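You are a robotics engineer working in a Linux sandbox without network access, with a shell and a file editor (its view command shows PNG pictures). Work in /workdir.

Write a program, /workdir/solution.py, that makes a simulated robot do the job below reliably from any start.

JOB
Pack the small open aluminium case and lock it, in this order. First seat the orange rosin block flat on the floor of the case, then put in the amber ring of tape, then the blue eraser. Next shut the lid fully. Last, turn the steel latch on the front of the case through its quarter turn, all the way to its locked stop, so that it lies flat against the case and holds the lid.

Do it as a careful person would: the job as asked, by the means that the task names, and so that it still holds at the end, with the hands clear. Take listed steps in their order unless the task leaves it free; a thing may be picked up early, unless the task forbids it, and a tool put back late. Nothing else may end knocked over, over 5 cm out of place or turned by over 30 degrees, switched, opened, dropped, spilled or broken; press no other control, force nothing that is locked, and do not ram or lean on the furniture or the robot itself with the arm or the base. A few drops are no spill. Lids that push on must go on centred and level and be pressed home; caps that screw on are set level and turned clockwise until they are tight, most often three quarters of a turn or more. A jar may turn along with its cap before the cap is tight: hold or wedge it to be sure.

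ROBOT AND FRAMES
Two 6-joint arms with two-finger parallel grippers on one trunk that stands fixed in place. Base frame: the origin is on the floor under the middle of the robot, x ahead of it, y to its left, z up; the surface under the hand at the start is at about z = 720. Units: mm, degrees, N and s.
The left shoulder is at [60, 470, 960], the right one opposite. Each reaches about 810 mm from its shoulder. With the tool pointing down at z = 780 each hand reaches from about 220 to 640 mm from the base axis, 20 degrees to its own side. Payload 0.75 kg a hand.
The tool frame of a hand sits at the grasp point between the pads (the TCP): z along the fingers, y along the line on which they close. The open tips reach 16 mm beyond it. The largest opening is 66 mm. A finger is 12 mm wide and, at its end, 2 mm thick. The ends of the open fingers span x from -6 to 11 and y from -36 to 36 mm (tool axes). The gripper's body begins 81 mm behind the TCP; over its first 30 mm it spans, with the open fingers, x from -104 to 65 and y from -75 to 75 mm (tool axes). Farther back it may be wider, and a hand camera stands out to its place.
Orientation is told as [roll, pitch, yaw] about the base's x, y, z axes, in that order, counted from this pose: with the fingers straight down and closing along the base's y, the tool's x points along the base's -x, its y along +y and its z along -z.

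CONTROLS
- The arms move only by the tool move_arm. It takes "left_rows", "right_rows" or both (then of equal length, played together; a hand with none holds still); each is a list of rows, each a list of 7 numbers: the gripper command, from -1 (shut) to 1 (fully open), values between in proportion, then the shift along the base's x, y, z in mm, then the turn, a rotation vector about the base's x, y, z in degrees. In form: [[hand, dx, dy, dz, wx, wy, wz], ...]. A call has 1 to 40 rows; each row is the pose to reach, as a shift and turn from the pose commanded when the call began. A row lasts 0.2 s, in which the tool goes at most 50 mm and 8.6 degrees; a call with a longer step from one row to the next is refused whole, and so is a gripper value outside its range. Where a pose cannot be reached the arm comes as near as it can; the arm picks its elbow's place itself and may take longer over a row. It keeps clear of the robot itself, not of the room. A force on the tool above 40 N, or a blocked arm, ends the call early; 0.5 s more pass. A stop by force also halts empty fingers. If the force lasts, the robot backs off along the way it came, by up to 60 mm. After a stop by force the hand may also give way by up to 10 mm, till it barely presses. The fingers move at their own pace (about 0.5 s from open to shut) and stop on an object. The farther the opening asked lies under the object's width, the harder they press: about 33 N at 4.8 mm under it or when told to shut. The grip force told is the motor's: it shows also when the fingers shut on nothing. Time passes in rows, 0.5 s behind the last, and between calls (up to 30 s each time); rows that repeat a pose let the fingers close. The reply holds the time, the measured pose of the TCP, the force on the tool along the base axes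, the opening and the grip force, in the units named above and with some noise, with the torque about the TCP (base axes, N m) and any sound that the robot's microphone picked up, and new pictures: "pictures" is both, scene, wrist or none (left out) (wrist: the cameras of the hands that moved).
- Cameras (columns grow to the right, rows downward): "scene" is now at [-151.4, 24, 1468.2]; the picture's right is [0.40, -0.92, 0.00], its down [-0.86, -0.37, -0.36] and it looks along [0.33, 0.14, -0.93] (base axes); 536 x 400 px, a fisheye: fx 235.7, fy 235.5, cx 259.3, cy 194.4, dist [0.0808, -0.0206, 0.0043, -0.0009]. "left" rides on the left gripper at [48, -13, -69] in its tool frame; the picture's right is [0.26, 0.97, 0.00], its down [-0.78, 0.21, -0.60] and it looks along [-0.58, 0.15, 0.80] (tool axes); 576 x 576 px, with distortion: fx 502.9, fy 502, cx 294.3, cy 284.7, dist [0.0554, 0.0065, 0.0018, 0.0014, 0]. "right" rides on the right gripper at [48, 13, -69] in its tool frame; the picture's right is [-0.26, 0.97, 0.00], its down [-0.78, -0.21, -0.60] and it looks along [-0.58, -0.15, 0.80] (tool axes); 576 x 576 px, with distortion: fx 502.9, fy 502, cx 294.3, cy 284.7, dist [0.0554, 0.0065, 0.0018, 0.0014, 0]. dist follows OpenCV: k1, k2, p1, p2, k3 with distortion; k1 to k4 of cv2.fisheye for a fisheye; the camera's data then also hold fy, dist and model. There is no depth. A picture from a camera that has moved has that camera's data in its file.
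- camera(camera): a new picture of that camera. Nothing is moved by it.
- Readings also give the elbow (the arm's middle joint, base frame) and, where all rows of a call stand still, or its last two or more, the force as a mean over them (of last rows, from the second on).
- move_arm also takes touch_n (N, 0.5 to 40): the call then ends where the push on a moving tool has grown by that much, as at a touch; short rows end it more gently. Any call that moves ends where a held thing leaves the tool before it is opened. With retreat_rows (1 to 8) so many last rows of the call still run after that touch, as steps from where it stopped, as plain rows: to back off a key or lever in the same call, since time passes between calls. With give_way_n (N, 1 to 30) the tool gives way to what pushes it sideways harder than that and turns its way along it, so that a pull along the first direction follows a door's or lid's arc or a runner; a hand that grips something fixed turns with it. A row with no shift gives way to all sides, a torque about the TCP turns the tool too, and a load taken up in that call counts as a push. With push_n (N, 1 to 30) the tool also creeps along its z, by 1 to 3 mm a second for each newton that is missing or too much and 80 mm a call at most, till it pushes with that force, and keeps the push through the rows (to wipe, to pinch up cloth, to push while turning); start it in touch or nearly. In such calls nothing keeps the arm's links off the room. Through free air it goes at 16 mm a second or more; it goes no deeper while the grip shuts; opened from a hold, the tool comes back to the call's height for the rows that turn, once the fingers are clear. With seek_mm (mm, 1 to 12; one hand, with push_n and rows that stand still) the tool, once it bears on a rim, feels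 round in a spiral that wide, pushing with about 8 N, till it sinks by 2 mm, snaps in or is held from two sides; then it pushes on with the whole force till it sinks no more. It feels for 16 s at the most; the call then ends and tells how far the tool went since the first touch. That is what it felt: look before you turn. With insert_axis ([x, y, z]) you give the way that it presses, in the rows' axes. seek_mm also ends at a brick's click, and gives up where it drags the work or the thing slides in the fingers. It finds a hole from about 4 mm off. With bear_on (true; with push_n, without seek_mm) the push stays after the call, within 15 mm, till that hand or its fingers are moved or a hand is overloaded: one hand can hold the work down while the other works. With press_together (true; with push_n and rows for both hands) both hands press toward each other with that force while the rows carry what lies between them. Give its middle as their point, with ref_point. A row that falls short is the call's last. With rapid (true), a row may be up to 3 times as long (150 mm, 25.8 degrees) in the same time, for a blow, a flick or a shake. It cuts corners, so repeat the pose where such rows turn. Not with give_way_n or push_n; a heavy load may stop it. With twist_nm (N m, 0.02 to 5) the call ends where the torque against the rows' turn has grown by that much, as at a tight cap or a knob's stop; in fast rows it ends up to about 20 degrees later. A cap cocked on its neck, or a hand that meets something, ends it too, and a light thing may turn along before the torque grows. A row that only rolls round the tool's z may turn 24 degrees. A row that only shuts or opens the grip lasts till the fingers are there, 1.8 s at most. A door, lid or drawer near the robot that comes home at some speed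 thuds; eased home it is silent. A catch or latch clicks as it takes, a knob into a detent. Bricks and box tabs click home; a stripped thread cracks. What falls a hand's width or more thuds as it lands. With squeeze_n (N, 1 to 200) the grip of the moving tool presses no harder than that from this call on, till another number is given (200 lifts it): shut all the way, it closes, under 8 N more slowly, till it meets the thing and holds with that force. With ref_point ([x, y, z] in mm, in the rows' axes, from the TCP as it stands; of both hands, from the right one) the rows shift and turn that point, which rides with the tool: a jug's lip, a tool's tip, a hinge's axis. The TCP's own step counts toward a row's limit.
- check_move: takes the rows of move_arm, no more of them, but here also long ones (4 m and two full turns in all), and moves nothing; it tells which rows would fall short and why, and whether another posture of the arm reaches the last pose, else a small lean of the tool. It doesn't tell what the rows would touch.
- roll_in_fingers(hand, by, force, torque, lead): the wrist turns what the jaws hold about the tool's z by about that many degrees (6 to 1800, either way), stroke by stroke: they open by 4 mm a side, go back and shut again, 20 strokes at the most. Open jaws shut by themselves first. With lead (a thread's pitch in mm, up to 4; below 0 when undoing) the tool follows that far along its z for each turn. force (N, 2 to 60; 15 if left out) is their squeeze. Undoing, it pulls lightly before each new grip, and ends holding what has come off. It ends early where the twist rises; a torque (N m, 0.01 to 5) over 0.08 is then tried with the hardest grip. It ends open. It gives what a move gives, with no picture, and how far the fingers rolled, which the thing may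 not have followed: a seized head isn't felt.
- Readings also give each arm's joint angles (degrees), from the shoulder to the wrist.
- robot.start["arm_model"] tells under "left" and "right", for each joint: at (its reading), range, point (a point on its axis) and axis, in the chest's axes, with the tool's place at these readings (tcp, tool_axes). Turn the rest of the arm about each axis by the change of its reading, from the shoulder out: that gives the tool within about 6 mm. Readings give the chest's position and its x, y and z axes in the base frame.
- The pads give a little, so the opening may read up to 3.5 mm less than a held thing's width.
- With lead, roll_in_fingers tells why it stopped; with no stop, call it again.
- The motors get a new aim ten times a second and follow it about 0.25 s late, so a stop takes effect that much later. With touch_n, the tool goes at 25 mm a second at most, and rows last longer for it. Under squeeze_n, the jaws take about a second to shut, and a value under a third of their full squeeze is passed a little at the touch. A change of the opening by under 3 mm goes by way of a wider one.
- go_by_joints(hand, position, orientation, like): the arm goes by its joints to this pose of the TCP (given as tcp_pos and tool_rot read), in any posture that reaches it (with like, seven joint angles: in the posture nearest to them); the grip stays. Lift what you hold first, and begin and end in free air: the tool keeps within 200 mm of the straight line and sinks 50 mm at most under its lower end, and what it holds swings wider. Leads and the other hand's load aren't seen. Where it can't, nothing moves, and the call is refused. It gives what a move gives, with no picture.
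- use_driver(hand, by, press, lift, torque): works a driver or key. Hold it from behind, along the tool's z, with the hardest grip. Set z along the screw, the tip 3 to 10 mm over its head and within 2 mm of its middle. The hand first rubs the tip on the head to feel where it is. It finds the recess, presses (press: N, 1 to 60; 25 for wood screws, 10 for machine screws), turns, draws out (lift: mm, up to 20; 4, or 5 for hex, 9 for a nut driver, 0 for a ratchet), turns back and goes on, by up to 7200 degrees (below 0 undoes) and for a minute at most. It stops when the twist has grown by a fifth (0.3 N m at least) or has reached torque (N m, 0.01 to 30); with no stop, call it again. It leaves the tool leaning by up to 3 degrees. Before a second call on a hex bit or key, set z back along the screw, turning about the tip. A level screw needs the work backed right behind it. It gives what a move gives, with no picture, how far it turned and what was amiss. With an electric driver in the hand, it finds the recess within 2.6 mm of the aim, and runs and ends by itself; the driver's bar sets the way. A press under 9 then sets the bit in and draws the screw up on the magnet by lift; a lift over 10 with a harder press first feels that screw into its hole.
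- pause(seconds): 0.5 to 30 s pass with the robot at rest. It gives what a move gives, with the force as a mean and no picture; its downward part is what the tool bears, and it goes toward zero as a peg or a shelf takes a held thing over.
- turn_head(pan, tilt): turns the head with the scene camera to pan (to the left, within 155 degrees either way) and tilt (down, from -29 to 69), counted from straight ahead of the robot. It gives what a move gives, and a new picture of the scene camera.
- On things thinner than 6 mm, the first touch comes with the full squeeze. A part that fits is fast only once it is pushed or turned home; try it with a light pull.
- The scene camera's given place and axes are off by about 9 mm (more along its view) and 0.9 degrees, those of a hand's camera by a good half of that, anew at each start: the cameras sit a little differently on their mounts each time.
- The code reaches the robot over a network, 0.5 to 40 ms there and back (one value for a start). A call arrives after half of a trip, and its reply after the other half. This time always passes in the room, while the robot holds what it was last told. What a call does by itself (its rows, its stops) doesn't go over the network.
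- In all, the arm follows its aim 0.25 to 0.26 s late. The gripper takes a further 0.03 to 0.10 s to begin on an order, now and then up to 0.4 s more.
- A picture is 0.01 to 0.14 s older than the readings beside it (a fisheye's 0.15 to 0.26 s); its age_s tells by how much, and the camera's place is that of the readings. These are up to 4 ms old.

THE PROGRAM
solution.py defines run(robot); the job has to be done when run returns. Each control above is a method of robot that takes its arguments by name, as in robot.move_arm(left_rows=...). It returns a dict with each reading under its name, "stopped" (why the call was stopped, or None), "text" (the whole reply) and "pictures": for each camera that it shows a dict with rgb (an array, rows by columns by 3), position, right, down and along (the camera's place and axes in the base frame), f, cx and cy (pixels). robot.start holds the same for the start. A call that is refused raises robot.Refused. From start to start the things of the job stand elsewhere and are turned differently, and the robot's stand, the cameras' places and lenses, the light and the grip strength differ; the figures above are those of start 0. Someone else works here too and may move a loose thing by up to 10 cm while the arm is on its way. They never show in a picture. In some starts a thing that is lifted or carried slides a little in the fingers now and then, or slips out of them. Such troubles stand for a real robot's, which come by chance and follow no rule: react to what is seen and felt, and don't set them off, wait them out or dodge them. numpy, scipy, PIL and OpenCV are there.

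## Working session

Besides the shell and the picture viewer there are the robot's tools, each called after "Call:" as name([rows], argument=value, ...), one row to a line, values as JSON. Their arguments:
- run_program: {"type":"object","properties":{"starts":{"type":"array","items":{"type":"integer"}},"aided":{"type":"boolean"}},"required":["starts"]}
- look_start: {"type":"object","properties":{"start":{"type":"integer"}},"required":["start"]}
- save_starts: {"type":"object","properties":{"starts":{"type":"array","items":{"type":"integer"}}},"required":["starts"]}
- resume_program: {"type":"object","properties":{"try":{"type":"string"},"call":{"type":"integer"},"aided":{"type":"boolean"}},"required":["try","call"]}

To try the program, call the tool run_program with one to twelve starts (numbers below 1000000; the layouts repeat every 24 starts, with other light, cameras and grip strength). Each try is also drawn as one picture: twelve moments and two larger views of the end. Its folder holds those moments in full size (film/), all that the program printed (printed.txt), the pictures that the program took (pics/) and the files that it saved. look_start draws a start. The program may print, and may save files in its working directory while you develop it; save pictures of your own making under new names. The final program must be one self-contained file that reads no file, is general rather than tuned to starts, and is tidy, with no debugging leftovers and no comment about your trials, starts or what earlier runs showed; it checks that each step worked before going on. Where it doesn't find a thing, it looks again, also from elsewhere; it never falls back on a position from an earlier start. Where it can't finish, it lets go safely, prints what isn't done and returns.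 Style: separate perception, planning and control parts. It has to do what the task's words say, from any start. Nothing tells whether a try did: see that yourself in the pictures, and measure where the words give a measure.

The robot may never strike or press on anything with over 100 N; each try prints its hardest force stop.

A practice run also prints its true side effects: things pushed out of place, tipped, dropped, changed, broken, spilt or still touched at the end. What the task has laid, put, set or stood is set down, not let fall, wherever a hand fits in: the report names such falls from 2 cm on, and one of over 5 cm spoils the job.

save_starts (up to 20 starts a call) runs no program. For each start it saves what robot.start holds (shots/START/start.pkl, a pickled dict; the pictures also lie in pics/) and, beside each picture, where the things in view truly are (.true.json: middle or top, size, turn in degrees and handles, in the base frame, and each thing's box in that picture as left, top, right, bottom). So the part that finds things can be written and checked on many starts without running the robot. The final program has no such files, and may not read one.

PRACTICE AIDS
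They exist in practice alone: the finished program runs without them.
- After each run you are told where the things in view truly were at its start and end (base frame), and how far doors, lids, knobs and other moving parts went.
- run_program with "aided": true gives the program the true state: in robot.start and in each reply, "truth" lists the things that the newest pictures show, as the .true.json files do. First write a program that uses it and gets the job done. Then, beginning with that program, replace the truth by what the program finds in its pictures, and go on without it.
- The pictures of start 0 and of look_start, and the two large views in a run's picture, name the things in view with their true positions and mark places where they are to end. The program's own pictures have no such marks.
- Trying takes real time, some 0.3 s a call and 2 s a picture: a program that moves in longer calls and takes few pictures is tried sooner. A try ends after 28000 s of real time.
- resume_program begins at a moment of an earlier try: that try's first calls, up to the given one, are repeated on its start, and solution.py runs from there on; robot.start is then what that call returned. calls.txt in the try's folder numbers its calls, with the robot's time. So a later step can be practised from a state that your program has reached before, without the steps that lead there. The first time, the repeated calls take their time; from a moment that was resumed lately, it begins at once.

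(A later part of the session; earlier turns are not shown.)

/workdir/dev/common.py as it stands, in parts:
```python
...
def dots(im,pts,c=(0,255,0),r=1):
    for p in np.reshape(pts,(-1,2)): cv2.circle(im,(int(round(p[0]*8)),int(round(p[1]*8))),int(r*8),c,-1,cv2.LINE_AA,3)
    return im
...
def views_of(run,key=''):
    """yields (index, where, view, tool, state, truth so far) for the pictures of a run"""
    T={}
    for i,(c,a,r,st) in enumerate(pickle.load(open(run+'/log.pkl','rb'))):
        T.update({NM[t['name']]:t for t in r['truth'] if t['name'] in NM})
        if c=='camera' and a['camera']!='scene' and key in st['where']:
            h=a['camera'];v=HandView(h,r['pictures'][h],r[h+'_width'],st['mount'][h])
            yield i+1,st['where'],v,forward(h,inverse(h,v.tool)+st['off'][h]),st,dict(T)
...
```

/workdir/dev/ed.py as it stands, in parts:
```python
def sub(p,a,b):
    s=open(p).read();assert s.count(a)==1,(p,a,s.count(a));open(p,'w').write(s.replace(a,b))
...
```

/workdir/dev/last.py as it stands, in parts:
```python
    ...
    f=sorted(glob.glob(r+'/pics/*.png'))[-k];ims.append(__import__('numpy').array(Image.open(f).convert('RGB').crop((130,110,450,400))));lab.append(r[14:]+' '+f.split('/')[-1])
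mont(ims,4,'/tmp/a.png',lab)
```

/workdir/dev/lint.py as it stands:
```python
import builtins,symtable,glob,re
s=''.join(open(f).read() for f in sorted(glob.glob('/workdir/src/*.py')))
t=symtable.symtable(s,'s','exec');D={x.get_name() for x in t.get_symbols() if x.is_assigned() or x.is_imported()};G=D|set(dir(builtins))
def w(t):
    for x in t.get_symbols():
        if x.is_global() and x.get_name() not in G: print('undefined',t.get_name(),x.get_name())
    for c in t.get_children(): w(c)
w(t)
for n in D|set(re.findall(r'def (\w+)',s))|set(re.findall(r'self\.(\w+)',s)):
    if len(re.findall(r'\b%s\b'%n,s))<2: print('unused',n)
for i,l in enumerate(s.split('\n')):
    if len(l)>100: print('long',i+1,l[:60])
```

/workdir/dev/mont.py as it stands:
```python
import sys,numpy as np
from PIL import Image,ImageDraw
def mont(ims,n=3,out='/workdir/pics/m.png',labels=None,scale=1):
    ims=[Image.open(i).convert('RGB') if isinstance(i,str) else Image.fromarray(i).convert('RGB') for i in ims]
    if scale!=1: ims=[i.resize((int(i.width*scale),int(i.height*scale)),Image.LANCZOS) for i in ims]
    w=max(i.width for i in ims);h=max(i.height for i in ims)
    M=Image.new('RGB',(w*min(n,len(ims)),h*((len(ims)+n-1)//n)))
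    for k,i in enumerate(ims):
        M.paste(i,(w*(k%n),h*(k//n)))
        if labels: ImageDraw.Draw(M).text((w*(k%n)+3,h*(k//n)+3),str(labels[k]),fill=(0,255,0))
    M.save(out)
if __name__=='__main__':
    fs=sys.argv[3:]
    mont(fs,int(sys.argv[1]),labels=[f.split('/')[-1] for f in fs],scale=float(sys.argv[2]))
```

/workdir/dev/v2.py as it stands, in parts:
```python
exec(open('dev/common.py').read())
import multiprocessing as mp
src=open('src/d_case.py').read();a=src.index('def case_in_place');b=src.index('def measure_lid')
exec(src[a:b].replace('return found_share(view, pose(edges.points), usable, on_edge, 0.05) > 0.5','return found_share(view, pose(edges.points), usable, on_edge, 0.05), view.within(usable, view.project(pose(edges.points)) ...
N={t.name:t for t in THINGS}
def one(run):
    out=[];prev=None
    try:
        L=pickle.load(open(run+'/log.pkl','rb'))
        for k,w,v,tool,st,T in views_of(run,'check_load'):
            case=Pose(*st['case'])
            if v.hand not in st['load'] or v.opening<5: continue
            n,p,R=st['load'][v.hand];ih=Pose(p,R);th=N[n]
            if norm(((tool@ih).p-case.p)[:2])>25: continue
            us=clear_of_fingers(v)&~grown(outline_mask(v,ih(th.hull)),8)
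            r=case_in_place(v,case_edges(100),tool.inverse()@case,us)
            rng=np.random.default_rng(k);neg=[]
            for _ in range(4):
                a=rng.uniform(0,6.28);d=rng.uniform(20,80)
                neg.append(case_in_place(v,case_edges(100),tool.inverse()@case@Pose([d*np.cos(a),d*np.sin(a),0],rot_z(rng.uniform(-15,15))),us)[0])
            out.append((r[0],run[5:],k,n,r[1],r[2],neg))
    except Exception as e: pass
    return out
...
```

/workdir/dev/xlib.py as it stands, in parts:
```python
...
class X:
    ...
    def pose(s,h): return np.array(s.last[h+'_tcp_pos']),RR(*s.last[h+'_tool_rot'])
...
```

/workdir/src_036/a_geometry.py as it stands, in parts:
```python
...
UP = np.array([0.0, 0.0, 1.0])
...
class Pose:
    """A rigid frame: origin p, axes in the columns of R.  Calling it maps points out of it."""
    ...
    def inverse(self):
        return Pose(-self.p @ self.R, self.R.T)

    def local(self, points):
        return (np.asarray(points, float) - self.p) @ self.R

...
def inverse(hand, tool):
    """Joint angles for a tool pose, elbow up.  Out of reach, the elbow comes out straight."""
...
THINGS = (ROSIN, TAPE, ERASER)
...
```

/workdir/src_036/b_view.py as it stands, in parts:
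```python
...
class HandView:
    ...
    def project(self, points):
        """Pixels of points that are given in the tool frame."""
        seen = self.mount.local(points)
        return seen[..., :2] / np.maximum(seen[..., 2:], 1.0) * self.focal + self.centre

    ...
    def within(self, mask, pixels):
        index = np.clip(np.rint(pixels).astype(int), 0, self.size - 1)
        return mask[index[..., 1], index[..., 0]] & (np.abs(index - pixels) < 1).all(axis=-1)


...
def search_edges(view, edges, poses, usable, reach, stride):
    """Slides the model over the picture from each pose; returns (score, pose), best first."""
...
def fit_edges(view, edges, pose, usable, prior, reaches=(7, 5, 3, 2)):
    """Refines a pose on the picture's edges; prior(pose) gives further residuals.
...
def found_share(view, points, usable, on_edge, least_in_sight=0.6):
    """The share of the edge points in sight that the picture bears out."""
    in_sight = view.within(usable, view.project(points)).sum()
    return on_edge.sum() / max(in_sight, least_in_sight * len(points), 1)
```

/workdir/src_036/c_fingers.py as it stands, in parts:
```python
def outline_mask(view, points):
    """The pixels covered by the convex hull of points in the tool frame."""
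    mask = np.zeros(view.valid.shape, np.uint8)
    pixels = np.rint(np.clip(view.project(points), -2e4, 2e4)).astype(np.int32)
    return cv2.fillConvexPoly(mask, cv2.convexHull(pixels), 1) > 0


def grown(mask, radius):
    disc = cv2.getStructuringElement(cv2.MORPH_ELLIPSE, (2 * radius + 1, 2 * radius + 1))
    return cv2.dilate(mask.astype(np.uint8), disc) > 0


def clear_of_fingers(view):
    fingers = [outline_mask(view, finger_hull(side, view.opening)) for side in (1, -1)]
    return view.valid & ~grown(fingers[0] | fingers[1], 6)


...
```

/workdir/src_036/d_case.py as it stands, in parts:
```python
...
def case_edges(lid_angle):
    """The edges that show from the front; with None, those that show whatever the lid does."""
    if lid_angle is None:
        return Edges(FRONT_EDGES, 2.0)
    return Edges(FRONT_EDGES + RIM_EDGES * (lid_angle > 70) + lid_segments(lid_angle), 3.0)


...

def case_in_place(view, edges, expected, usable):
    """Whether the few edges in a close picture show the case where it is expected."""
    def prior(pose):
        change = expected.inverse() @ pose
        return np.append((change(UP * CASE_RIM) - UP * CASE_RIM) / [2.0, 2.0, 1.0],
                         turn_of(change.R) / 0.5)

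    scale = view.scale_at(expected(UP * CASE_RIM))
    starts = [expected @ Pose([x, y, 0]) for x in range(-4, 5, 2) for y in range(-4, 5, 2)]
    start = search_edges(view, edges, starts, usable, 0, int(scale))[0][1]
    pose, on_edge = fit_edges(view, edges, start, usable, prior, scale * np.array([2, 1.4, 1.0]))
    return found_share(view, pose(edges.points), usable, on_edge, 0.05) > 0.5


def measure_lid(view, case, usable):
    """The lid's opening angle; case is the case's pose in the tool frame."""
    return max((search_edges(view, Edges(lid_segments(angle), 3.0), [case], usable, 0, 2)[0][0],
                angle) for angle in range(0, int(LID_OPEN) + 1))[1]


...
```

```bash
cd /workdir && cat > dev/v3.py <<'E'
exec(open('dev/common.py').read())
src=open('src/d_case.py').read();a=src.index('def case_in_place');b=src.index('def measure_lid')
body=src[a:b].replace('return found_share(view, pose(edges.points), usable, on_edge, 0.05) > 0.5','return found_share(view, pose(edges.points), usable, on_edge, 0.05), view.within(usable, view.project(pose(edges.points))).sum(), expected.local(pose(UP*50))-UP*50,pose,expected.local(start.p)')
N={t.name:t for t in THINGS};ims=[]
for k,w,v,tool,st,T in views_of('runs/033_start67','check_load'):
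    if k not in(107,131): continue
    case=Pose(*st['case']);n,p,R=st['load'][v.hand];ih=Pose(p,R);th=N[n]
    us=clear_of_fingers(v)&~grown(outline_mask(v,ih(th.hull)),8);E=case_edges(100)
    for rg in('range(0,1)','range(-10, 11, 2)','range(-4, 5, 2)'):
        exec(body.replace('range(-4, 5, 2)',rg));r=case_in_place(v,E,tool.inverse()@case,us);print(k,case.p,case.yaw,rg,r[:3],r[4])
    im=v.rgb.astype(np.uint8).copy()
    for P,c in((tool.inverse()@case,(255,0,0)),(r[3],(0,255,0))):
        px=v.project(P(E.points));dots(im,px[v.within(us,px)],c,2)
    ims.append(im)
mont(ims,2,'/tmp/a.png',['107','131'])
E
python3 dev/v3.py
```

```text
107 [471.89   0.56 720.  ] 0.1479684297509013 range(0,1) (np.float64(0.8987483128451264), np.int64(41), array([-0.9 ,  0.93, -0.01])) [-0.  0. -0.]
107 [471.89   0.56 720.  ] 0.1479684297509013 range(-10, 11, 2) (np.float64(0.4253449799752383), np.int64(74), array([4.36, 1.4 , 0.76])) [ 8. -0. -0.]
107 [471.89   0.56 720.  ] 0.1479684297509013 range(-4, 5, 2) (np.float64(0.43054525607599875), np.int64(73), array([4.15, 1.47, 0.88])) [ 4. -0. -0.]
131 [471.7    0.59 720.  ] 0.18684717922802166 range(0,1) (np.float64(0.9723357788901345), np.int64(26), array([-0.46,  0.69, -0.14])) [-0. -0.  0.]
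131 [471.7    0.59 720.  ] 0.18684717922802166 range(-10, 11, 2) (np.float64(0.7042751922094247), np.int64(44), array([ 0.17,  5.9 , -0.31])) [-0.  6.  0.]
131 [471.7    0.59 720.  ] 0.18684717922802166 range(-4, 5, 2) (np.float64(0.9160193746288345), np.int64(25), array([ 0.58,  0.61, -0.21])) [ 2. -0. -0.]
```

View /tmp/a.png

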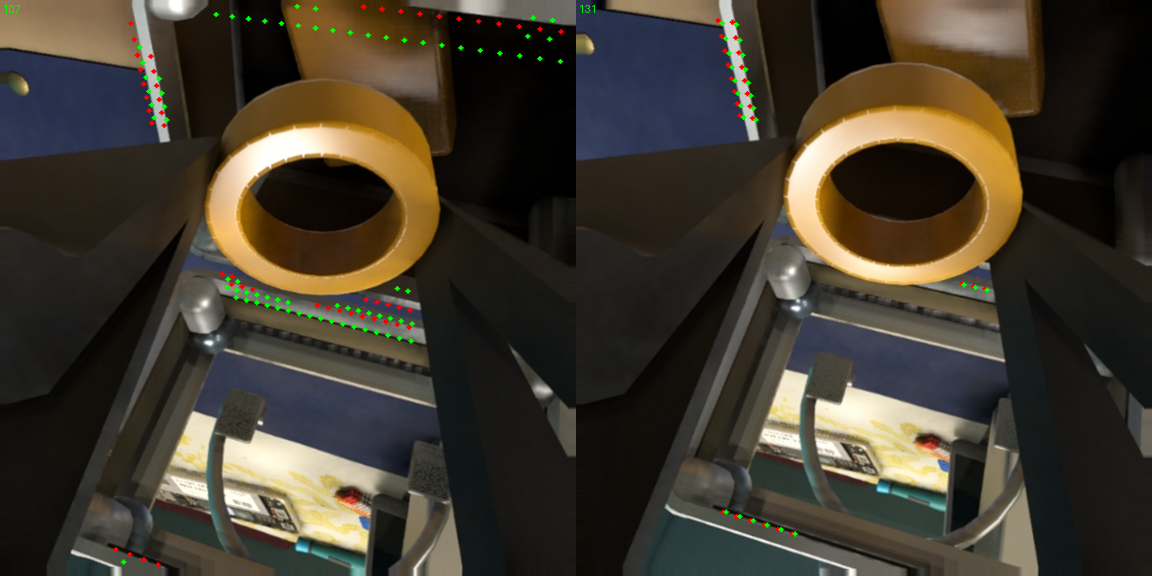

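```bash
cd /workdir && python3 - <<'E'
exec(open('dev/ed.py').read())
sub('src/d_case.py','''    start = search_edges(view, edges, starts, usable, 0, int(scale))[0][1]
    pose, on_edge = fit_edges(view, edges, start, usable, prior, scale * np.array([2, 1.4, 1.0]))
    return found_share(view, pose(edges.points), usable, on_edge, 0.05) > 0.5
''','''    rough = search_edges(view, edges, starts, usable, 0, int(scale))[0][1]
    fits = [fit_edges(view, edges, start, usable, prior, scale * np.array([2, 1.4, 1.0]))
            for start in (expected, rough)]
    return max(found_share(view, pose(edges.points), usable, on_edge, 0.05)
               for pose, on_edge in fits) > 0.55
''')
s=open('dev/v2.py').read()
a=s.index("exec(src[a:b]");b=s.index("\nN=")
s=s[:a]+"exec(src[a:b].replace('> 0.55',',0,0'))"+s[b:]
open('dev/v2.py','w').write(s)
E
OMP_NUM_THREADS=1 python3 dev/v2.py
```

```text
139 [0.26 0.78 0.9  0.94] neg [0.18 0.25 0.32 0.37 0.5 ]
0.22 020_start52 69 ring of tape 0 0
0.25 020_start52 74 ring of tape 0 0
0.27 020_start52 67 ring of tape 0 0
0.29 020_start52 72 ring of tape 0 0
0.29 020_start52 77 ring of tape 0 0
0.73 026_start76 48 rosin block 0 0
0.74 029_start1049 91 eraser 0 0
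0.79 026_start70 92 eraser 0 0
0.79 033_start62 95 eraser 0 0
0.80 029_start1001 90 eraser 0 0
0.80 032_start2029 89 eraser 0 0
0.82 029_start1073 90 eraser 0 0
```

```bash
cd /workdir && python3 - <<'E'
exec(open('dev/common.py').read())
last=None
for k,w,v,tool,st,T in views_of('runs/020_start52'):
    if st['case'] is None or 'case' not in T: continue
    now=(tuple(np.round(st['case'][0][:2])),tuple(T['case']['centre'][:2]),T['case']['yaw'])
    if now!=last: print(k,w,now)
    last=now
E
cat src/*.py > solution.py && python3 dev/lint.py; awk 'length>100' solution.py | wc -l
```

```text
8 calibrate_arms ((np.float64(466.0), np.float64(-65.0)), (470.0, -50.0), -90.0)
10 calibrate_arms ((np.float64(475.0), np.float64(-54.0)), (470.0, -50.0), -90.0)
12 calibrate_arms ((np.float64(473.0), np.float64(-52.0)), (470.0, -50.0), -90.0)
15 calibrate_arms ((np.float64(475.0), np.float64(-50.0)), (470.0, -50.0), -90.0)
17 calibrate_arms ((np.float64(473.0), np.float64(-52.0)), (470.0, -50.0), -90.0)
19 calibrate_arms ((np.float64(474.0), np.float64(-51.0)), (470.0, -50.0), -90.0)
22 survey ((np.float64(474.0), np.float64(-52.0)), (470.0, -50.0), -90.0)
56 close_in/aim_afresh ((np.float64(474.0), np.float64(-51.0)), (470.0, -50.0), -90.0)
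67 set_in_case/bring_over_seat/check_load ((np.float64(474.0), np.float64(-51.0)), (479.0, -64.0), -83.0)
89 locate/survey ((np.float64(482.0), np.float64(-66.0)), (479.0, -64.0), -83.0)
113 close_in/aim_afresh ((np.float64(483.0), np.float64(-65.0)), (479.0, -64.0), -83.0)
146 shut_lid/view_case ((np.float64(483.0), np.float64(-65.0)), (481.0, -60.0), -81.0)
157 lock_latch/view_case ((np.float64(484.0), np.float64(-62.0)), (483.0, -59.0), -81.0)
unused __call__
unused __matmul__
0
```

```bash
cd /workdir && cp solution.py sol_037.py; rm -rf src_037; cp -r src src_037; diff sol_036.py solution.py
```

```text
532,534c532,536
<     start = search_edges(view, edges, starts, usable, 0, int(scale))[0][1]
<     pose, on_edge = fit_edges(view, edges, start, usable, prior, scale * np.array([2, 1.4, 1.0]))
<     return found_share(view, pose(edges.points), usable, on_edge, 0.05) > 0.5
---
>     rough = search_edges(view, edges, starts, usable, 0, int(scale))[0][1]
>     fits = [fit_edges(view, edges, start, usable, prior, scale * np.array([2, 1.4, 1.0]))
>             for start in (expected, rough)]
>     return max(found_share(view, pose(edges.points), usable, on_edge, 0.05)
>                for pose, on_edge in fits) > 0.55
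```

Call:
run_program(starts=[3012,3013,3014,3015,3016,3017,3018,3019,3020,3021,3022,3023])

```text
start 3012: the program ran to its end; ended at 278 s after 117 calls; force stops 0; side effects: none; picture: runs/037_start3012/film.png
truly, at the start (base frame, mm): rosin block middle [296.0, -208.0, 728.0], turned 17.0 degrees; parts case top [420.0, 0.0, 723.0], turned -90.0 degrees; blue eraser middle [265.0, 139.0, 724.0], turned -2.0 degrees; parts case lid middle [487.0, 0.0, 805.0], turned to 100.0 degrees (shut 0.0, open 100.0); parts case latch middle [365.0, 0.0, 743.0], turned to 80.0 degrees (shut 0.0, open 80.0); parts case handle middle [504.0, 0.0, 817.0], turned to 0.0 degrees (shut 0.0, open 178.0); aluminium parts case middle [420.0, 0.0, 745.0], turned -90.0 degrees; glass screen guard middle [552.0, 171.0, 720.0], turned 142.0 degrees; sealed cleaner tin middle [629.0, 73.0, 788.0], turned 83.0 degrees; lamp lower arm middle [739.0, 208.0, 942.0], turned to -0.0 degrees (shut -15.0, open 35.0); repair book cover middle [545.0, 338.0, 734.0], turned to -0.0 degrees (shut 0.0, open 180.0); repair book middle [545.0, 338.0, 727.0], turned 86.0 degrees
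truly, at the end (base frame, mm): parts case lid middle [425.0, -4.0, 792.0], turned to -0.0 degrees (shut 0.0, open 100.0); parts case latch middle [383.0, -2.0, 756.0], turned to 0.1 degrees (shut 0.0, open 80.0); steel parts dish middle [490.0, 455.0, 728.0], turned 90.0 degrees; repair book cover middle [545.0, 338.0, 734.0], turned to -0.0 degrees (shut 0.0, open 180.0); repair book middle [545.0, 338.0, 727.0], turned 86.0 degrees; navy curtain middle [524.0, -482.0, 1033.0], its own corners [[504.0, -649.0, 153.0], [533.0, -308.0, 154.0], [537.0, -305.0, 1910.0], [519.0, -650.0, 1910.0]], 2% lying open; glass screen guard middle [552.0, 171.0, 720.0], turned 142.0 degrees; heating mat plug middle [440.0, 640.0, 753.0], turned 90.0 degrees; parts case handle middle [410.0, -3.0, 806.0], turned to -0.0 degrees (shut 0.0, open 178.0); toothpick pot cap middle [659.0, -226.0, 784.0], turned 90.0 degrees; aluminium parts case middle [425.0, -4.0, 745.0], turned -92.0 degrees; white wiping rag middle [643.0, 213.0, 724.0], its own corners [[643.0, 114.0, 721.0], [579.0, 206.0, 721.0], [646.0, 307.0, 721.0], [581.0, 221.0, 723.0]], 58% lying open; desk lamp cord middle [661.0, 427.0, 731.0]; alcohol bottle cap middle [669.0, -152.0, 822.0], turned 72.0 degrees; alcohol bottle middle [669.0, -152.0, 766.0], turned 72.0 degrees; sealed cleaner tin middle [629.0, 73.0, 788.0], turned 83.0 degrees
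truly, parts that move: parts case lid turns from 0 (shut) to 100 (open) degrees: 100 at the start, -0 to 100 on the way, -0 at the end; parts case latch turns from 0 (shut) to 80 (open) degrees: 80 at the start, 0.1 to 80 on the way, 0.1 at the end; parts case handle turns from 0 (shut) to 178 (open) degrees: 0 at the start, 0 to 0.1 on the way, -0 at the end; lamp lower arm turns from -15 (shut) to 35 (open) degrees: -0 at the start, -0 to -0 on the way, -0 at the end; repair book cover turns from 0 (shut) to 180 (open) degrees: -0 at the start, -0 to -0 on the way, -0 at the end; nipper handle turns from 0 (shut) to 28 (open) degrees: -0 at the start, -0 to -0 on the way, -0 at the end
The case is packed, shut and locked.

start 3013: the program ran to its end; ended at 328 s after 139 calls; force stops 0; side effects: none; picture: runs/037_start3013/film.png
truly, at the start (base frame, mm): rosin block middle [388.0, -53.0, 728.0], turned 174.0 degrees; parts case top [470.0, 0.0, 723.0], turned -90.0 degrees; amber tape roll middle [332.0, 82.0, 726.0], turned -9.0 degrees; blue eraser middle [389.0, 172.0, 724.0], turned -129.0 degrees; parts case lid middle [537.0, 0.0, 805.0], turned to 100.0 degrees (shut 0.0, open 100.0); parts case latch middle [415.0, 0.0, 743.0], turned to 80.0 degrees (shut 0.0, open 80.0); parts case handle middle [554.0, 0.0, 817.0], turned to 0.0 degrees (shut 0.0, open 178.0); aluminium parts case middle [470.0, 0.0, 745.0], turned -90.0 degrees; glass screen guard middle [602.0, 171.0, 720.0], turned 142.0 degrees; sealed cleaner tin middle [679.0, 74.0, 788.0], turned 83.0 degrees; repair book cover middle [595.0, 338.0, 734.0], turned to -0.0 degrees (shut 0.0, open 180.0); repair book middle [595.0, 338.0, 727.0], turned 86.0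 degrees
truly, at the end (base frame, mm): parts case lid middle [474.0, -3.0, 792.0], turned to -0.0 degrees (shut 0.0, open 100.0); parts case latch middle [431.0, -2.0, 756.0], turned to 0.1 degrees (shut 0.0, open 80.0); steel parts dish middle [540.0, 455.0, 728.0], turned 90.0 degrees; repair book cover middle [595.0, 338.0, 734.0], turned to -0.0 degrees (shut 0.0, open 180.0); repair book middle [595.0, 338.0, 727.0], turned 86.0 degrees; navy curtain middle [575.0, -482.0, 1033.0], its own corners [[555.0, -649.0, 153.0], [583.0, -308.0, 154.0], [587.0, -305.0, 1910.0], [569.0, -650.0, 1910.0]], 2% lying open; heating mat plug middle [490.0, 640.0, 753.0], turned 90.0 degrees; glass screen guard middle [602.0, 171.0, 720.0], turned 142.0 degrees; parts case handle middle [458.0, -3.0, 806.0], turned to -0.0 degrees (shut 0.0, open 178.0); aluminium parts case middle [474.0, -3.0, 745.0], turned -92.0 degrees; white wiping rag middle [693.0, 213.0, 724.0], its own corners [[693.0, 115.0, 721.0], [628.0, 207.0, 721.0], [696.0, 307.0, 721.0], [631.0, 221.0, 723.0]], 58% lying open; toothpick pot cap middle [709.0, -226.0, 784.0], turned 90.0 degrees; desk lamp cord middle [711.0, 427.0, 731.0]
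truly, parts that move: parts case lid turns from 0 (shut) to 100 (open) degrees: 100 at the start, -0 to 100 on the way, -0 at the end; parts case latch turns from 0 (shut) to 80 (open) degrees: 80 at the start, 0.1 to 80 on the way, 0.1 at the end; parts case handle turns from 0 (shut) to 178 (open) degrees: 0 at the start, 0 to 0.1 on the way, -0 at the end; repair book cover turns from 0 (shut) to 180 (open) degrees: -0 at the start, -0 to -0 on the way, -0 at the end; nipper handle turns from 0 (shut) to 28 (open) degrees: -0 at the start, -0 to -0 on the way, -0 at the end; lamp swivel turns from -70 (shut) to 70 (open) degrees: -0 at the start, -0 to -0 on the way, -0 at the end
the rosin block does not go in as it is held; trying again
The case is packed, shut and locked.

start 3014: the program ran to its end; ended at 326 s after 137 calls; force stops 0; side effects: none; picture: runs/037_start3014/film.png
truly, at the start (base frame, mm): rosin block middle [366.0, -133.0, 728.0], turned -147.0 degrees; amber tape roll middle [321.0, 1.0, 726.0], turned -41.0 degrees; blue eraser middle [440.0, 199.0, 724.0], turned -41.0 degrees; parts case lid middle [537.0, -50.0, 805.0], turned to 100.0 degrees (shut 0.0, open 100.0); parts case latch middle [415.0, -50.0, 743.0], turned to 80.0 degrees (shut 0.0, open 80.0); parts case handle middle [554.0, -50.0, 817.0], turned to 0.0 degrees (shut 0.0, open 178.0); aluminium parts case middle [470.0, -50.0, 745.0], turned -90.0 degrees; glass screen guard middle [602.0, 121.0, 720.0], turned 142.0 degrees; sealed cleaner tin middle [679.0, 24.0, 788.0], turned 83.0 degrees; repair book cover middle [595.0, 288.0, 734.0], turned to -0.0 degrees (shut 0.0, open 180.0); repair book middle [595.0, 288.0, 727.0], turned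 86.0 degrees; phone display middle [727.0, 18.0, 792.0], turned 173.0 degrees
truly, at the end (base frame, mm): parts case lid middle [475.0, -55.0, 792.0], turned to -0.0 degrees (shut 0.0, open 100.0); parts case latch middle [433.0, -52.0, 756.0], turned to 0.1 degrees (shut 0.0, open 80.0); steel parts dish middle [540.0, 405.0, 728.0], turned 90.0 degrees; parts case handle middle [460.0, -54.0, 806.0], turned to -0.0 degrees (shut 0.0, open 178.0); repair book cover middle [595.0, 288.0, 734.0], turned to -0.0 degrees (shut 0.0, open 180.0); heating mat plug middle [490.0, 590.0, 753.0], turned 90.0 degrees; repair book middle [595.0, 288.0, 727.0], turned 86.0 degrees; navy curtain middle [575.0, -532.0, 1033.0], its own corners [[555.0, -699.0, 153.0], [583.0, -358.0, 154.0], [587.0, -355.0, 1910.0], [569.0, -700.0, 1910.0]], 2% lying open; aluminium parts case middle [475.0, -55.0, 745.0], turned -93.0 degrees; glass screen guard middle [602.0, 121.0, 720.0], turned 142.0 degrees; toothpick pot cap middle [709.0, -276.0, 784.0], turned 90.0 degrees; toothpick middle [704.0, -272.0, 753.0], turned 90.0 degrees; toothpick middle [705.0, -265.0, 753.0], turned 90.0 degrees; toothpick middle [709.0, -272.0, 753.0], turned 90.0 degrees; toothpick pot middle [709.0, -276.0, 752.0], turned 90.0 degrees; toothpick middle [718.0, -269.0, 753.0], turned 90.0 degrees
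truly, parts that move: parts case lid turns from 0 (shut) to 100 (open) degrees: 100 at the start, -0 to 100 on the way, -0 at the end; parts case latch turns from 0 (shut) to 80 (open) degrees: 80 at the start, 0.1 to 80 on the way, 0.1 at the end; parts case handle turns from 0 (shut) to 178 (open) degrees: 0 at the start, 0 to 0.1 on the way, -0 at the end; repair book cover turns from 0 (shut) to 180 (open) degrees: -0 at the start, -0 to -0 on the way, -0 at the end; nipper handle turns from 0 (shut) to 28 (open) degrees: -0 at the start, -0 to -0 on the way, -0 at the end; lamp lower arm turns from -15 (shut) to 35 (open) degrees: -0 at the start, -0 to -0 on the way, -0 at the end
the ring of tape is no longer where it was; trying again
The case is packed, shut and locked.

start 3015: the program ran to its end; ended at 283 s after 119 calls; force stops 0; side effects: none; picture: runs/037_start3015/film.png
truly, at the start (base frame, mm): rosin block middle [296.0, -125.0, 728.0], turned 63.0 degrees; parts case top [470.0, 0.0, 723.0], turned -90.0 degrees; amber tape roll middle [338.0, 155.0, 726.0], turned -64.0 degrees; blue eraser middle [419.0, 144.0, 724.0], turned 149.0 degrees; parts case lid middle [537.0, 0.0, 805.0], turned to 100.0 degrees (shut 0.0, open 100.0); parts case latch middle [415.0, 0.0, 743.0], turned to 80.0 degrees (shut 0.0, open 80.0); parts case handle middle [554.0, 0.0, 817.0], turned to 0.0 degrees (shut 0.0, open 178.0); aluminium parts case middle [470.0, 0.0, 745.0], turned -90.0 degrees; glass screen guard middle [602.0, 171.0, 720.0], turned 142.0 degrees; navy curtain middle [574.0, -482.0, 1033.0], its own corners [[554.0, -649.0, 153.0], [583.0, -308.0, 154.0], [587.0, -305.0, 1910.0], [569.0, -650.0, 1910.0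]], 2% lying open; sealed cleaner tin middle [679.0, 73.0, 788.0], turned 83.0 degrees; alcohol bottle cap middle [719.0, -152.0, 822.0], turned 72.0 degrees
truly, at the end (base frame, mm): parts case lid middle [474.0, -4.0, 792.0], turned to -0.0 degrees (shut 0.0, open 100.0); parts case latch middle [432.0, -2.0, 756.0], turned to 0.1 degrees (shut 0.0, open 80.0); repair book cover middle [595.0, 338.0, 734.0], turned to -0.0 degrees (shut 0.0, open 180.0); navy curtain middle [574.0, -482.0, 1033.0], its own corners [[554.0, -649.0, 153.0], [583.0, -308.0, 154.0], [587.0, -305.0, 1910.0], [569.0, -650.0, 1910.0]], 2% lying open; repair book middle [595.0, 338.0, 727.0], turned 86.0 degrees; heating mat plug middle [490.0, 640.0, 753.0], turned 90.0 degrees; parts case handle middle [459.0, -3.0, 806.0], turned to -0.0 degrees (shut 0.0, open 178.0); glass screen guard middle [602.0, 171.0, 720.0], turned 142.0 degrees; aluminium parts case middle [474.0, -4.0, 745.0], turned -92.0 degrees; toothpick pot cap middle [709.0, -226.0, 784.0], turned 90.0 degrees; white wiping rag middle [693.0, 213.0, 724.0], its own corners [[693.0, 114.0, 721.0], [629.0, 206.0, 721.0], [696.0, 307.0, 721.0], [631.0, 221.0, 723.0]], 58% lying open; toothpick middle [705.0, -215.0, 753.0], turned 90.0 degrees; toothpick pot middle [709.0, -226.0, 752.0], turned 90.0 degrees
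truly, parts that move: parts case lid turns from 0 (shut) to 100 (open) degrees: 100 at the start, -0 to 100 on the way, -0 at the end; parts case latch turns from 0 (shut) to 80 (open) degrees: 80 at the start, 0.1 to 80 on the way, 0.1 at the end; parts case handle turns from 0 (shut) to 178 (open) degrees: 0 at the start, 0 to 0.1 on the way, -0 at the end; repair book cover turns from 0 (shut) to 180 (open) degrees: -0 at the start, -0 to -0 on the way, -0 at the end; nipper handle turns from 0 (shut) to 28 (open) degrees: -0 at the start, -0 to -0 on the way, -0 at the end; lamp lower arm turns from -15 (shut) to 35 (open) degrees: -0 at the start, -0 to -0 on the way, -0 at the end
The case is packed, shut and locked.

start 3016: the program ran to its end; ended at 284 s after 115 calls; force stops 0; side effects: none; picture: runs/037_start3016/film.png
truly, at the start (base frame, mm): rosin block middle [295.0, -82.0, 728.0], turned 90.0 degrees; parts case top [420.0, 0.0, 723.0], turned -90.0 degrees; amber tape roll middle [246.0, 52.0, 726.0], turned -59.0 degrees; blue eraser middle [292.0, 182.0, 724.0], turned 112.0 degrees; parts case lid middle [487.0, 0.0, 805.0], turned to 100.0 degrees (shut 0.0, open 100.0); parts case latch middle [365.0, 0.0, 743.0], turned to 80.0 degrees (shut 0.0, open 80.0); parts case handle middle [504.0, 0.0, 817.0], turned to 0.0 degrees (shut 0.0, open 178.0); aluminium parts case middle [420.0, 0.0, 745.0], turned -90.0 degrees; glass screen guard middle [552.0, 171.0, 720.0], turned 142.0 degrees; repair book cover middle [545.0, 338.0, 734.0], turned to -0.0 degrees (shut 0.0, open 180.0); sealed cleaner tin middle [629.0, 73.0, 788.0], turned 83.0 degrees; repair book middle [545.0, 338.0, 727.0], turned 86.0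 degrees; lamp lower arm middle [739.0, 208.0, 942.0], turned to -0.0 degrees (shut -15.0, open 35.0); phone display middle [677.0, 67.0, 792.0], turned 173.0 degrees; white wiping rag middle [643.0, 213.0, 724.0], its own corners [[643.0, 114.0, 721.0], [579.0, 206.0, 721.0], [646.0, 307.0, 721.0], [581.0, 221.0, 723.0]], 58% lying open; steel parts dish middle [490.0, 455.0, 728.0], turned 90.0 degrees
truly, at the end (base frame, mm): parts case lid middle [425.0, -3.0, 792.0], turned to -0.0 degrees (shut 0.0, open 100.0); parts case latch middle [383.0, -2.0, 756.0], turned to 0.1 degrees (shut 0.0, open 80.0); steel parts dish middle [490.0, 455.0, 728.0], turned 90.0 degrees; repair book cover middle [545.0, 338.0, 734.0], turned to -0.0 degrees (shut 0.0, open 180.0); repair book middle [545.0, 338.0, 727.0], turned 86.0 degrees; navy curtain middle [524.0, -482.0, 1033.0], its own corners [[504.0, -649.0, 153.0], [533.0, -308.0, 154.0], [537.0, -305.0, 1910.0], [519.0, -650.0, 1910.0]], 2% lying open; glass screen guard middle [552.0, 171.0, 720.0], turned 142.0 degrees; heating mat plug middle [440.0, 640.0, 753.0], turned 90.0 degrees; parts case handle middle [410.0, -3.0, 806.0], turned to -0.0 degrees (shut 0.0, open 178.0); aluminium parts case middle [425.0, -3.0, 745.0], turned -92.0 degrees; toothpick pot cap middle [659.0, -226.0, 784.0], turned 90.0 degrees; white wiping rag middle [643.0, 213.0, 724.0], its own corners [[643.0, 114.0, 721.0], [579.0, 206.0, 721.0], [646.0, 307.0, 721.0], [581.0, 221.0, 723.0]], 58% lying open; desk lamp cord middle [661.0, 427.0, 731.0]; alcohol bottle cap middle [669.0, -152.0, 822.0], turned 72.0 degrees; alcohol bottle middle [669.0, -152.0, 766.0], turned 72.0 degrees; sealed cleaner tin middle [629.0, 73.0, 788.0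], turned 83.0 degrees
truly, parts that move: parts case lid turns from 0 (shut) to 100 (open) degrees: 100 at the start, -0 to 100 on the way, -0 at the end; parts case latch turns from 0 (shut) to 80 (open) degrees: 80 at the start, 0.1 to 80 on the way, 0.1 at the end; parts case handle turns from 0 (shut) to 178 (open) degrees: 0 at the start, 0 to 0.1 on the way, -0 at the end; repair book cover turns from 0 (shut) to 180 (open) degrees: -0 at the start, -0 to -0 on the way, -0 at the end; lamp lower arm turns from -15 (shut) to 35 (open) degrees: -0 at the start, -0 to -0 on the way, -0 at the end; nipper handle turns from 0 (shut) to 28 (open) degrees: -0 at the start, -0 to -0 on the way, -0 at the end
The case is packed, shut and locked.

start 3017: the program ran to its end; ended at 296 s after 127 calls; force stops 0; side effects: none; picture: runs/037_start3017/film.png
truly, at the start (base frame, mm): rosin block middle [416.0, -220.0, 728.0], turned -106.0 degrees; parts case top [520.0, 0.0, 723.0], turned -90.0 degrees; amber tape roll middle [289.0, -25.0, 726.0], turned -25.0 degrees; blue eraser middle [483.0, 234.0, 724.0], turned -131.0 degrees; parts case lid middle [587.0, 0.0, 805.0], turned to 100.0 degrees (shut 0.0, open 100.0); parts case latch middle [465.0, 0.0, 743.0], turned to 80.0 degrees (shut 0.0, open 80.0); parts case handle middle [604.0, 0.0, 817.0], turned to 0.0 degrees (shut 0.0, open 178.0); aluminium parts case middle [520.0, 0.0, 745.0], turned -90.0 degrees; navy curtain middle [624.0, -482.0, 1033.0], its own corners [[604.0, -649.0, 153.0], [633.0, -308.0, 154.0], [637.0, -305.0, 1910.0], [619.0, -650.0, 1910.0]], 2% lying open
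truly, at the end (base frame, mm): parts case lid middle [525.0, -5.0, 792.0], turned to -0.0 degrees (shut 0.0, open 100.0); parts case latch middle [483.0, -3.0, 756.0], turned to 0.1 degrees (shut 0.0, open 80.0); steel parts dish middle [590.0, 455.0, 728.0], turned 90.0 degrees; navy curtain middle [624.0, -482.0, 1033.0], its own corners [[604.0, -649.0, 153.0], [633.0, -308.0, 154.0], [637.0, -305.0, 1910.0], [619.0, -650.0, 1910.0]], 2% lying open; repair book cover middle [645.0, 338.0, 734.0], turned to -0.0 degrees (shut 0.0, open 180.0); repair book middle [645.0, 338.0, 727.0], turned 86.0 degrees; heating mat plug middle [540.0, 640.0, 753.0], turned 90.0 degrees; parts case handle middle [510.0, -4.0, 806.0], turned to -0.0 degrees (shut 0.0, open 178.0); glass screen guard middle [652.0, 171.0, 720.0], turned 142.0 degrees; aluminium parts case middle [525.0, -5.0, 745.0], turned -92.0 degrees
truly, parts that move: parts case lid turns from 0 (shut) to 100 (open) degrees: 100 at the start, -0 to 100 on the way, -0 at the end; parts case latch turns from 0 (shut) to 80 (open) degrees: 80 at the start, 0.1 to 80 on the way, 0.1 at the end; parts case handle turns from 0 (shut) to 178 (open) degrees: 0 at the start, 0 to 0.1 on the way, -0 at the end; repair book cover turns from 0 (shut) to 180 (open) degrees: -0 at the start, -0 to -0 on the way, -0 at the end; nipper handle turns from 0 (shut) to 28 (open) degrees: -0 at the start, -0 to -0 on the way, -0 at the end; lamp lower arm turns from -15 (shut) to 35 (open) degrees: -0 at the start, -0 to -0 on the way, -0 at the end; lamp swivel turns from -70 (shut) to 70 (open) degrees: -0 at the start, -0 to -0 on the way, -0 at the end
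The case is packed, shut and locked.

start 3018: the program ran to its end; ended at 287 s after 117 calls; force stops 0; side effects: none; picture: runs/037_start3018/film.png
truly, at the start (base frame, mm): rosin block middle [282.0, -163.0, 728.0], turned 77.0 degrees; parts case top [420.0, 50.0, 723.0], turned -90.0 degrees; amber tape roll middle [246.0, -62.0, 726.0], turned 133.0 degrees; blue eraser middle [240.0, 275.0, 724.0], turned -150.0 degrees; parts case lid middle [487.0, 50.0, 805.0], turned to 100.0 degrees (shut 0.0, open 100.0); parts case latch middle [365.0, 50.0, 743.0], turned to 80.0 degrees (shut 0.0, open 80.0); parts case handle middle [503.0, 50.0, 817.0], turned to 0.0 degrees (shut 0.0, open 178.0); aluminium parts case middle [420.0, 50.0, 745.0], turned -90.0 degrees; glass screen guard middle [552.0, 221.0, 720.0], turned 142.0 degrees; sealed cleaner tin middle [629.0, 124.0, 788.0], turned 83.0 degrees; phone display middle [677.0, 118.0, 792.0], turned 173.0 degrees; lamp lower arm middle [739.0, 258.0, 942.0], turned to -0.0 degrees (shut -15.0, open 35.0); repair book cover middle [545.0, 388.0, 734.0], turned to -0.0 degrees (shut 0.0, open 180.0); repair book middle [545.0, 388.0, 727.0], turned 86.0 degrees; white wiping rag middle [643.0, 263.0, 724.0], its own corners [[643.0, 165.0, 721.0], [578.0, 257.0, 721.0], [646.0, 357.0, 721.0], [581.0, 271.0, 723.0]], 58% lying open; nipper handle middle [687.0, 190.0, 728.0], turned to -0.0 degrees (shut 0.0, open 28.0)
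truly, at the end (base frame, mm): parts case lid middle [420.0, 50.0, 792.0], turned to -0.0 degrees (shut 0.0, open 100.0); parts case latch middle [378.0, 50.0, 756.0], turned to 0.1 degrees (shut 0.0, open 80.0); navy curtain middle [524.0, -432.0, 1033.0], its own corners [[505.0, -599.0, 153.0], [533.0, -258.0, 154.0], [537.0, -255.0, 1910.0], [519.0, -600.0, 1910.0]], 2% lying open; repair book cover middle [545.0, 388.0, 734.0], turned to -0.0 degrees (shut 0.0, open 180.0); repair book middle [545.0, 388.0, 727.0], turned 86.0 degrees; parts case handle middle [405.0, 50.0, 806.0], turned to -0.0 degrees (shut 0.0, open 178.0); glass screen guard middle [552.0, 221.0, 720.0], turned 142.0 degrees; aluminium parts case middle [420.0, 50.0, 745.0], turned -90.0 degrees; desk lamp plug middle [570.0, 570.0, 753.0], turned 90.0 degrees; white wiping rag middle [643.0, 263.0, 724.0], its own corners [[643.0, 165.0, 721.0], [578.0, 257.0, 721.0], [646.0, 357.0, 721.0], [581.0, 271.0, 723.0]], 58% lying open; heating mat plug middle [440.0, 690.0, 753.0], turned 90.0 degrees; sealed cleaner tin middle [629.0, 124.0, 788.0], turned 83.0 degrees; toothpick pot cap middle [659.0, -176.0, 784.0], turned 90.0 degrees; lamp swivel middle [718.0, 288.0, 767.0], turned to -0.0 degrees (shut -70.0, open 70.0); nipper handle middle [687.0, 190.0, 728.0], turned to -0.0 degrees (shut 0.0, open 28.0)
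truly, parts that move: parts case lid turns from 0 (shut) to 100 (open) degrees: 100 at the start, -0 to 100 on the way, -0 at the end; parts case latch turns from 0 (shut) to 80 (open) degrees: 80 at the start, 0.1 to 80 on the way, 0.1 at the end; parts case handle turns from 0 (shut) to 178 (open) degrees: 0 at the start, 0 to 0.1 on the way, -0 at the end; lamp lower arm turns from -15 (shut) to 35 (open) degrees: -0 at the start, -0 to -0 on the way, -0 at the end; repair book cover turns from 0 (shut) to 180 (open) degrees: -0 at the start, -0 to -0 on the way, -0 at the end; nipper handle turns from 0 (shut) to 28 (open) degrees: -0 at the start, -0 to -0 on the way, -0 at the end; lamp swivel turns from -70 (shut) to 70 (open) degrees: -0 at the start, -0 to -0 on the way, -0 at the end
The case is packed, shut and locked.

start 3019: the program ran to its end; ended at 297 s after 120 calls; force stops 0; side effects: none; picture: runs/037_start3019/film.png
truly, at the start (base frame, mm): rosin block middle [413.0, -232.0, 728.0], turned 50.0 degrees; parts case top [470.0, 0.0, 723.0], turned -90.0 degrees; blue eraser middle [440.0, 107.0, 724.0], turned -171.0 degrees; parts case lid middle [537.0, 0.0, 805.0], turned to 100.0 degrees (shut 0.0, open 100.0); parts case latch middle [415.0, 0.0, 743.0], turned to 80.0 degrees (shut 0.0, open 80.0); parts case handle middle [554.0, 0.0, 817.0], turned to 0.0 degrees (shut 0.0, open 178.0); aluminium parts case middle [470.0, 0.0, 745.0], turned -90.0 degrees; navy curtain middle [574.0, -482.0, 1033.0], its own corners [[554.0, -649.0, 153.0], [583.0, -308.0, 154.0], [587.0, -305.0, 1910.0], [569.0, -650.0, 1910.0]], 2% lying open; alcohol bottle cap middle [719.0, -152.0, 822.0], turned 72.0 degrees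; toothpick pot cap middle [709.0, -226.0, 784.0], turned 90.0 degrees; glass screen guard middle [602.0, 171.0, 720.0], turned 142.0 degrees; toothpick middle [700.0, -229.0, 753.0], turned 90.0 degrees; toothpick middle [704.0, -222.0, 753.0], turned 90.0 degrees; toothpick middle [705.0, -215.0, 753.0], turned 90.0 degrees; alcohol bottle middle [719.0, -152.0, 766.0], turned 72.0 degrees; toothpick pot middle [709.0, -226.0, 752.0], turned 90.0 degrees
truly, at the end (base frame, mm): parts case lid middle [473.0, -3.0, 792.0], turned to -0.0 degrees (shut 0.0, open 100.0); parts case latch middle [431.0, -2.0, 756.0], turned to 0.1 degrees (shut 0.0, open 80.0); steel parts dish middle [540.0, 455.0, 728.0], turned 90.0 degrees; repair book cover middle [595.0, 338.0, 734.0], turned to -0.0 degrees (shut 0.0, open 180.0); navy curtain middle [574.0, -482.0, 1033.0], its own corners [[554.0, -649.0, 153.0], [583.0, -308.0, 154.0], [587.0, -305.0, 1910.0], [569.0, -650.0, 1910.0]], 2% lying open; repair book middle [595.0, 338.0, 727.0], turned 86.0 degrees; heating mat plug middle [490.0, 640.0, 753.0], turned 90.0 degrees; parts case handle middle [458.0, -2.0, 806.0], turned to -0.0 degrees (shut 0.0, open 178.0); glass screen guard middle [602.0, 171.0, 720.0], turned 142.0 degrees; aluminium parts case middle [473.0, -3.0, 745.0], turned -92.0 degrees; toothpick pot cap middle [709.0, -226.0, 784.0], turned 90.0 degrees; white wiping rag middle [693.0, 213.0, 724.0], its own corners [[693.0, 114.0, 721.0], [629.0, 206.0, 721.0], [696.0, 307.0, 721.0], [631.0, 221.0, 723.0]], 58% lying open; toothpick middle [704.0, -222.0, 753.0], turned 90.0 degrees; toothpick middle [705.0, -215.0, 753.0], turned 90.0 degrees; toothpick middle [709.0, -223.0, 753.0], turned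 90.0 degrees; toothpick pot middle [709.0, -226.0, 752.0], turned 90.0 degrees
truly, parts that move: parts case lid turns from 0 (shut) to 100 (open) degrees: 100 at the start, -0 to 100 on the way, -0 at the end; parts case latch turns from 0 (shut) to 80 (open) degrees: 80 at the start, 0.1 to 80 on the way, 0.1 at the end; parts case handle turns from 0 (shut) to 178 (open) degrees: 0 at the start, 0 to 0.1 on the way, -0 at the end; repair book cover turns from 0 (shut) to 180 (open) degrees: -0 at the start, -0 to -0 on the way, -0 at the end; nipper handle turns from 0 (shut) to 28 (open) degrees: -0 at the start, -0 to -0 on the way, -0 at the end; lamp swivel turns from -70 (shut) to 70 (open) degrees: -0 at the start, -0 to -0 on the way, -0 at the end; lamp lower arm turns from -15 (shut) to 35 (open) degrees: -0 at the start, -0 to -0 on the way, -0 at the end
The case is packed, shut and locked.

start 3020: the program ran to its end; ended at 301 s after 121 calls; force stops 0; side effects: none; picture: runs/037_start3020/film.png
truly, at the start (base frame, mm): rosin block middle [365.0, -162.0, 728.0], turned -76.0 degrees; parts case top [470.0, 0.0, 723.0], turned -90.0 degrees; amber tape roll middle [264.0, -49.0, 726.0], turned -97.0 degrees; blue eraser middle [391.0, 255.0, 724.0], turned -83.0 degrees; parts case lid middle [537.0, 0.0, 805.0], turned to 100.0 degrees (shut 0.0, open 100.0); parts case latch middle [415.0, 0.0, 743.0], turned to 80.0 degrees (shut 0.0, open 80.0); parts case handle middle [554.0, 0.0, 817.0], turned to 0.0 degrees (shut 0.0, open 178.0); aluminium parts case middle [470.0, 0.0, 745.0], turned -90.0 degrees; navy curtain middle [574.0, -482.0, 1033.0], its own corners [[554.0, -649.0, 153.0], [583.0,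 -308.0, 154.0], [587.0, -305.0, 1910.0], [569.0, -650.0, 1910.0]], 2% lying open; alcohol bottle cap middle [719.0, -152.0, 822.0], turned 72.0 degrees; toothpick pot cap middle [709.0, -226.0, 784.0], turned 90.0 degrees; toothpick middle [700.0, -229.0, 753.0], turned 90.0 degrees; toothpick middle [704.0, -222.0, 753.0], turned 90.0 degrees; toothpick middle [705.0, -215.0, 753.0], turned 90.0 degrees; alcohol bottle middle [719.0, -152.0, 766.0], turned 72.0 degrees; toothpick pot middle [709.0, -226.0, 752.0], turned 90.0 degrees
truly, at the end (base frame, mm): parts case lid middle [476.0, -6.0, 792.0], turned to -0.0 degrees (shut 0.0, open 100.0); parts case latch middle [433.0, -4.0, 756.0], turned to 0.1 degrees (shut 0.0, open 80.0); repair book cover middle [595.0, 338.0, 734.0], turned to -0.0 degrees (shut 0.0, open 180.0); navy curtain middle [574.0, -482.0, 1033.0], its own corners [[554.0, -649.0, 153.0], [583.0, -308.0, 154.0], [587.0, -305.0, 1910.0], [569.0, -650.0, 1910.0]], 2% lying open; repair book middle [595.0, 338.0, 727.0], turned 86.0 degrees; heating mat plug middle [490.0, 640.0, 753.0], turned 90.0 degrees; parts case handle middle [460.0, -6.0, 806.0], turned to -0.0 degrees (shut 0.0, open 178.0); glass screen guard middle [602.0, 171.0, 720.0], turned 142.0 degrees; aluminium parts case middle [476.0, -6.0, 745.0], turned -93.0 degrees; toothpick pot cap middle [709.0, -226.0, 784.0], turned 90.0 degrees; white wiping rag middle [693.0, 213.0, 724.0], its own corners [[693.0, 114.0, 721.0], [629.0, 206.0, 721.0], [696.0, 307.0, 721.0], [631.0, 221.0, 723.0]], 58% lying open
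truly, parts that move: parts case lid turns from 0 (shut) to 100 (open) degrees: 100 at the start, -0 to 100 on the way, -0 at the end; parts case latch turns from 0 (shut) to 80 (open) degrees: 80 at the start, 0.1 to 80 on the way, 0.1 at the end; parts case handle turns from 0 (shut) to 178 (open) degrees: 0 at the start, 0 to 0.1 on the way, -0 at the end; repair book cover turns from 0 (shut) to 180 (open) degrees: -0 at the start, -0 to -0 on the way, -0 at the end; nipper handle turns from 0 (shut) to 28 (open) degrees: -0 at the start, -0 to -0 on the way, -0 at the end; lamp lower arm turns from -15 (shut) to 35 (open) degrees: -0 at the start, -0 to -0 on the way, -0 at the end
The case is packed, shut and locked.

start 3021: the program ran to its end; ended at 293 s after 126 calls; force stops 0; side effects: none; picture: runs/037_start3021/film.png
truly, at the start (base frame, mm): rosin block middle [349.0, -269.0, 728.0], turned 10.0 degrees; parts case top [420.0, -50.0, 723.0], turned -90.0 degrees; amber tape roll middle [363.0, 69.0, 726.0], turned -132.0 degrees; blue eraser middle [227.0, 61.0, 724.0], turned 65.0 degrees; parts case lid middle [487.0, -50.0, 805.0], turned to 100.0 degrees (shut 0.0, open 100.0); parts case latch middle [365.0, -50.0, 743.0], turned to 80.0 degrees (shut 0.0, open 80.0); parts case handle middle [504.0, -50.0, 817.0], turned to 0.0 degrees (shut 0.0, open 178.0); aluminium parts case middle [420.0, -50.0, 745.0], turned -90.0 degrees; glass screen guard middle [552.0, 121.0, 720.0], turned 142.0 degrees; sealed cleaner tin middle [629.0, 23.0, 788.0], turned 83.0 degrees; navy curtain middle [524.0, -532.0, 1033.0], its own corners [[504.0, -699.0, 153.0], [533.0, -358.0, 154.0], [537.0, -355.0, 1910.0], [519.0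, -700.0, 1910.0]], 2% lying open; repair book cover middle [545.0, 288.0, 734.0], turned to -0.0 degrees (shut 0.0, open 180.0); lamp lower arm middle [739.0, 158.0, 942.0], turned to -0.0 degrees (shut -15.0, open 35.0); repair book middle [545.0, 288.0, 727.0], turned 86.0 degrees; phone display middle [677.0, 17.0, 792.0], turned 173.0 degrees; white wiping rag middle [643.0, 163.0, 724.0], its own corners [[643.0, 64.0, 721.0], [579.0, 156.0, 721.0], [646.0, 257.0, 721.0], [581.0, 171.0, 723.0]], 58% lying open
truly, at the end (base frame, mm): parts case lid middle [424.0, -55.0, 792.0], turned to -0.0 degrees (shut 0.0, open 100.0); parts case latch middle [382.0, -53.0, 756.0], turned to 0.1 degrees (shut 0.0, open 80.0); steel parts dish middle [490.0, 405.0, 728.0], turned 90.0 degrees; repair book cover middle [545.0, 288.0, 734.0], turned to -0.0 degrees (shut 0.0, open 180.0); repair book middle [545.0, 288.0, 727.0], turned 86.0 degrees; heating mat plug middle [440.0, 590.0, 753.0], turned 90.0 degrees; parts case handle middle [409.0, -54.0, 806.0], turned to -0.0 degrees (shut 0.0, open 178.0); navy curtain middle [524.0, -532.0, 1033.0], its own corners [[504.0, -699.0, 153.0], [533.0, -358.0, 154.0], [537.0, -355.0, 1910.0], [519.0, -700.0, 1910.0]], 2% lying open; aluminium parts case middle [424.0, -55.0, 745.0], turned -94.0 degrees; toothpick pot cap middle [659.0, -276.0, 784.0], turned 90.0 degrees; glass screen guard middle [552.0, 121.0, 720.0], turned 142.0 degrees; toothpick middle [654.0, -272.0, 753.0], turned 90.0 degrees; toothpick middle [655.0, -265.0, 753.0], turned 90.0 degrees; toothpick middle [659.0, -273.0, 753.0], turned 90.0 degrees; toothpick pot middle [659.0, -276.0, 752.0], turned 90.0 degrees; toothpick middle [668.0, -269.0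, 753.0], turned 90.0 degrees
truly, parts that move: parts case lid turns from 0 (shut) to 100 (open) degrees: 100 at the start, -0 to 100 on the way, -0 at the end; parts case latch turns from 0 (shut) to 80 (open) degrees: 80 at the start, 0.1 to 80 on the way, 0.1 at the end; parts case handle turns from 0 (shut) to 178 (open) degrees: 0 at the start, 0 to 0.1 on the way, -0 at the end; repair book cover turns from 0 (shut) to 180 (open) degrees: -0 at the start, -0 to -0 on the way, -0 at the end; lamp lower arm turns from -15 (shut) to 35 (open) degrees: -0 at the start, -0 to -0 on the way, -0 at the end; nipper handle turns from 0 (shut) to 28 (open) degrees: -0 at the start, -0 to -0 on the way, -0 at the end
The case is packed, shut and locked.

start 3022: the program ran to its end; ended at 292 s after 122 calls; force stops 0; side effects: none; picture: runs/037_start3022/film.png
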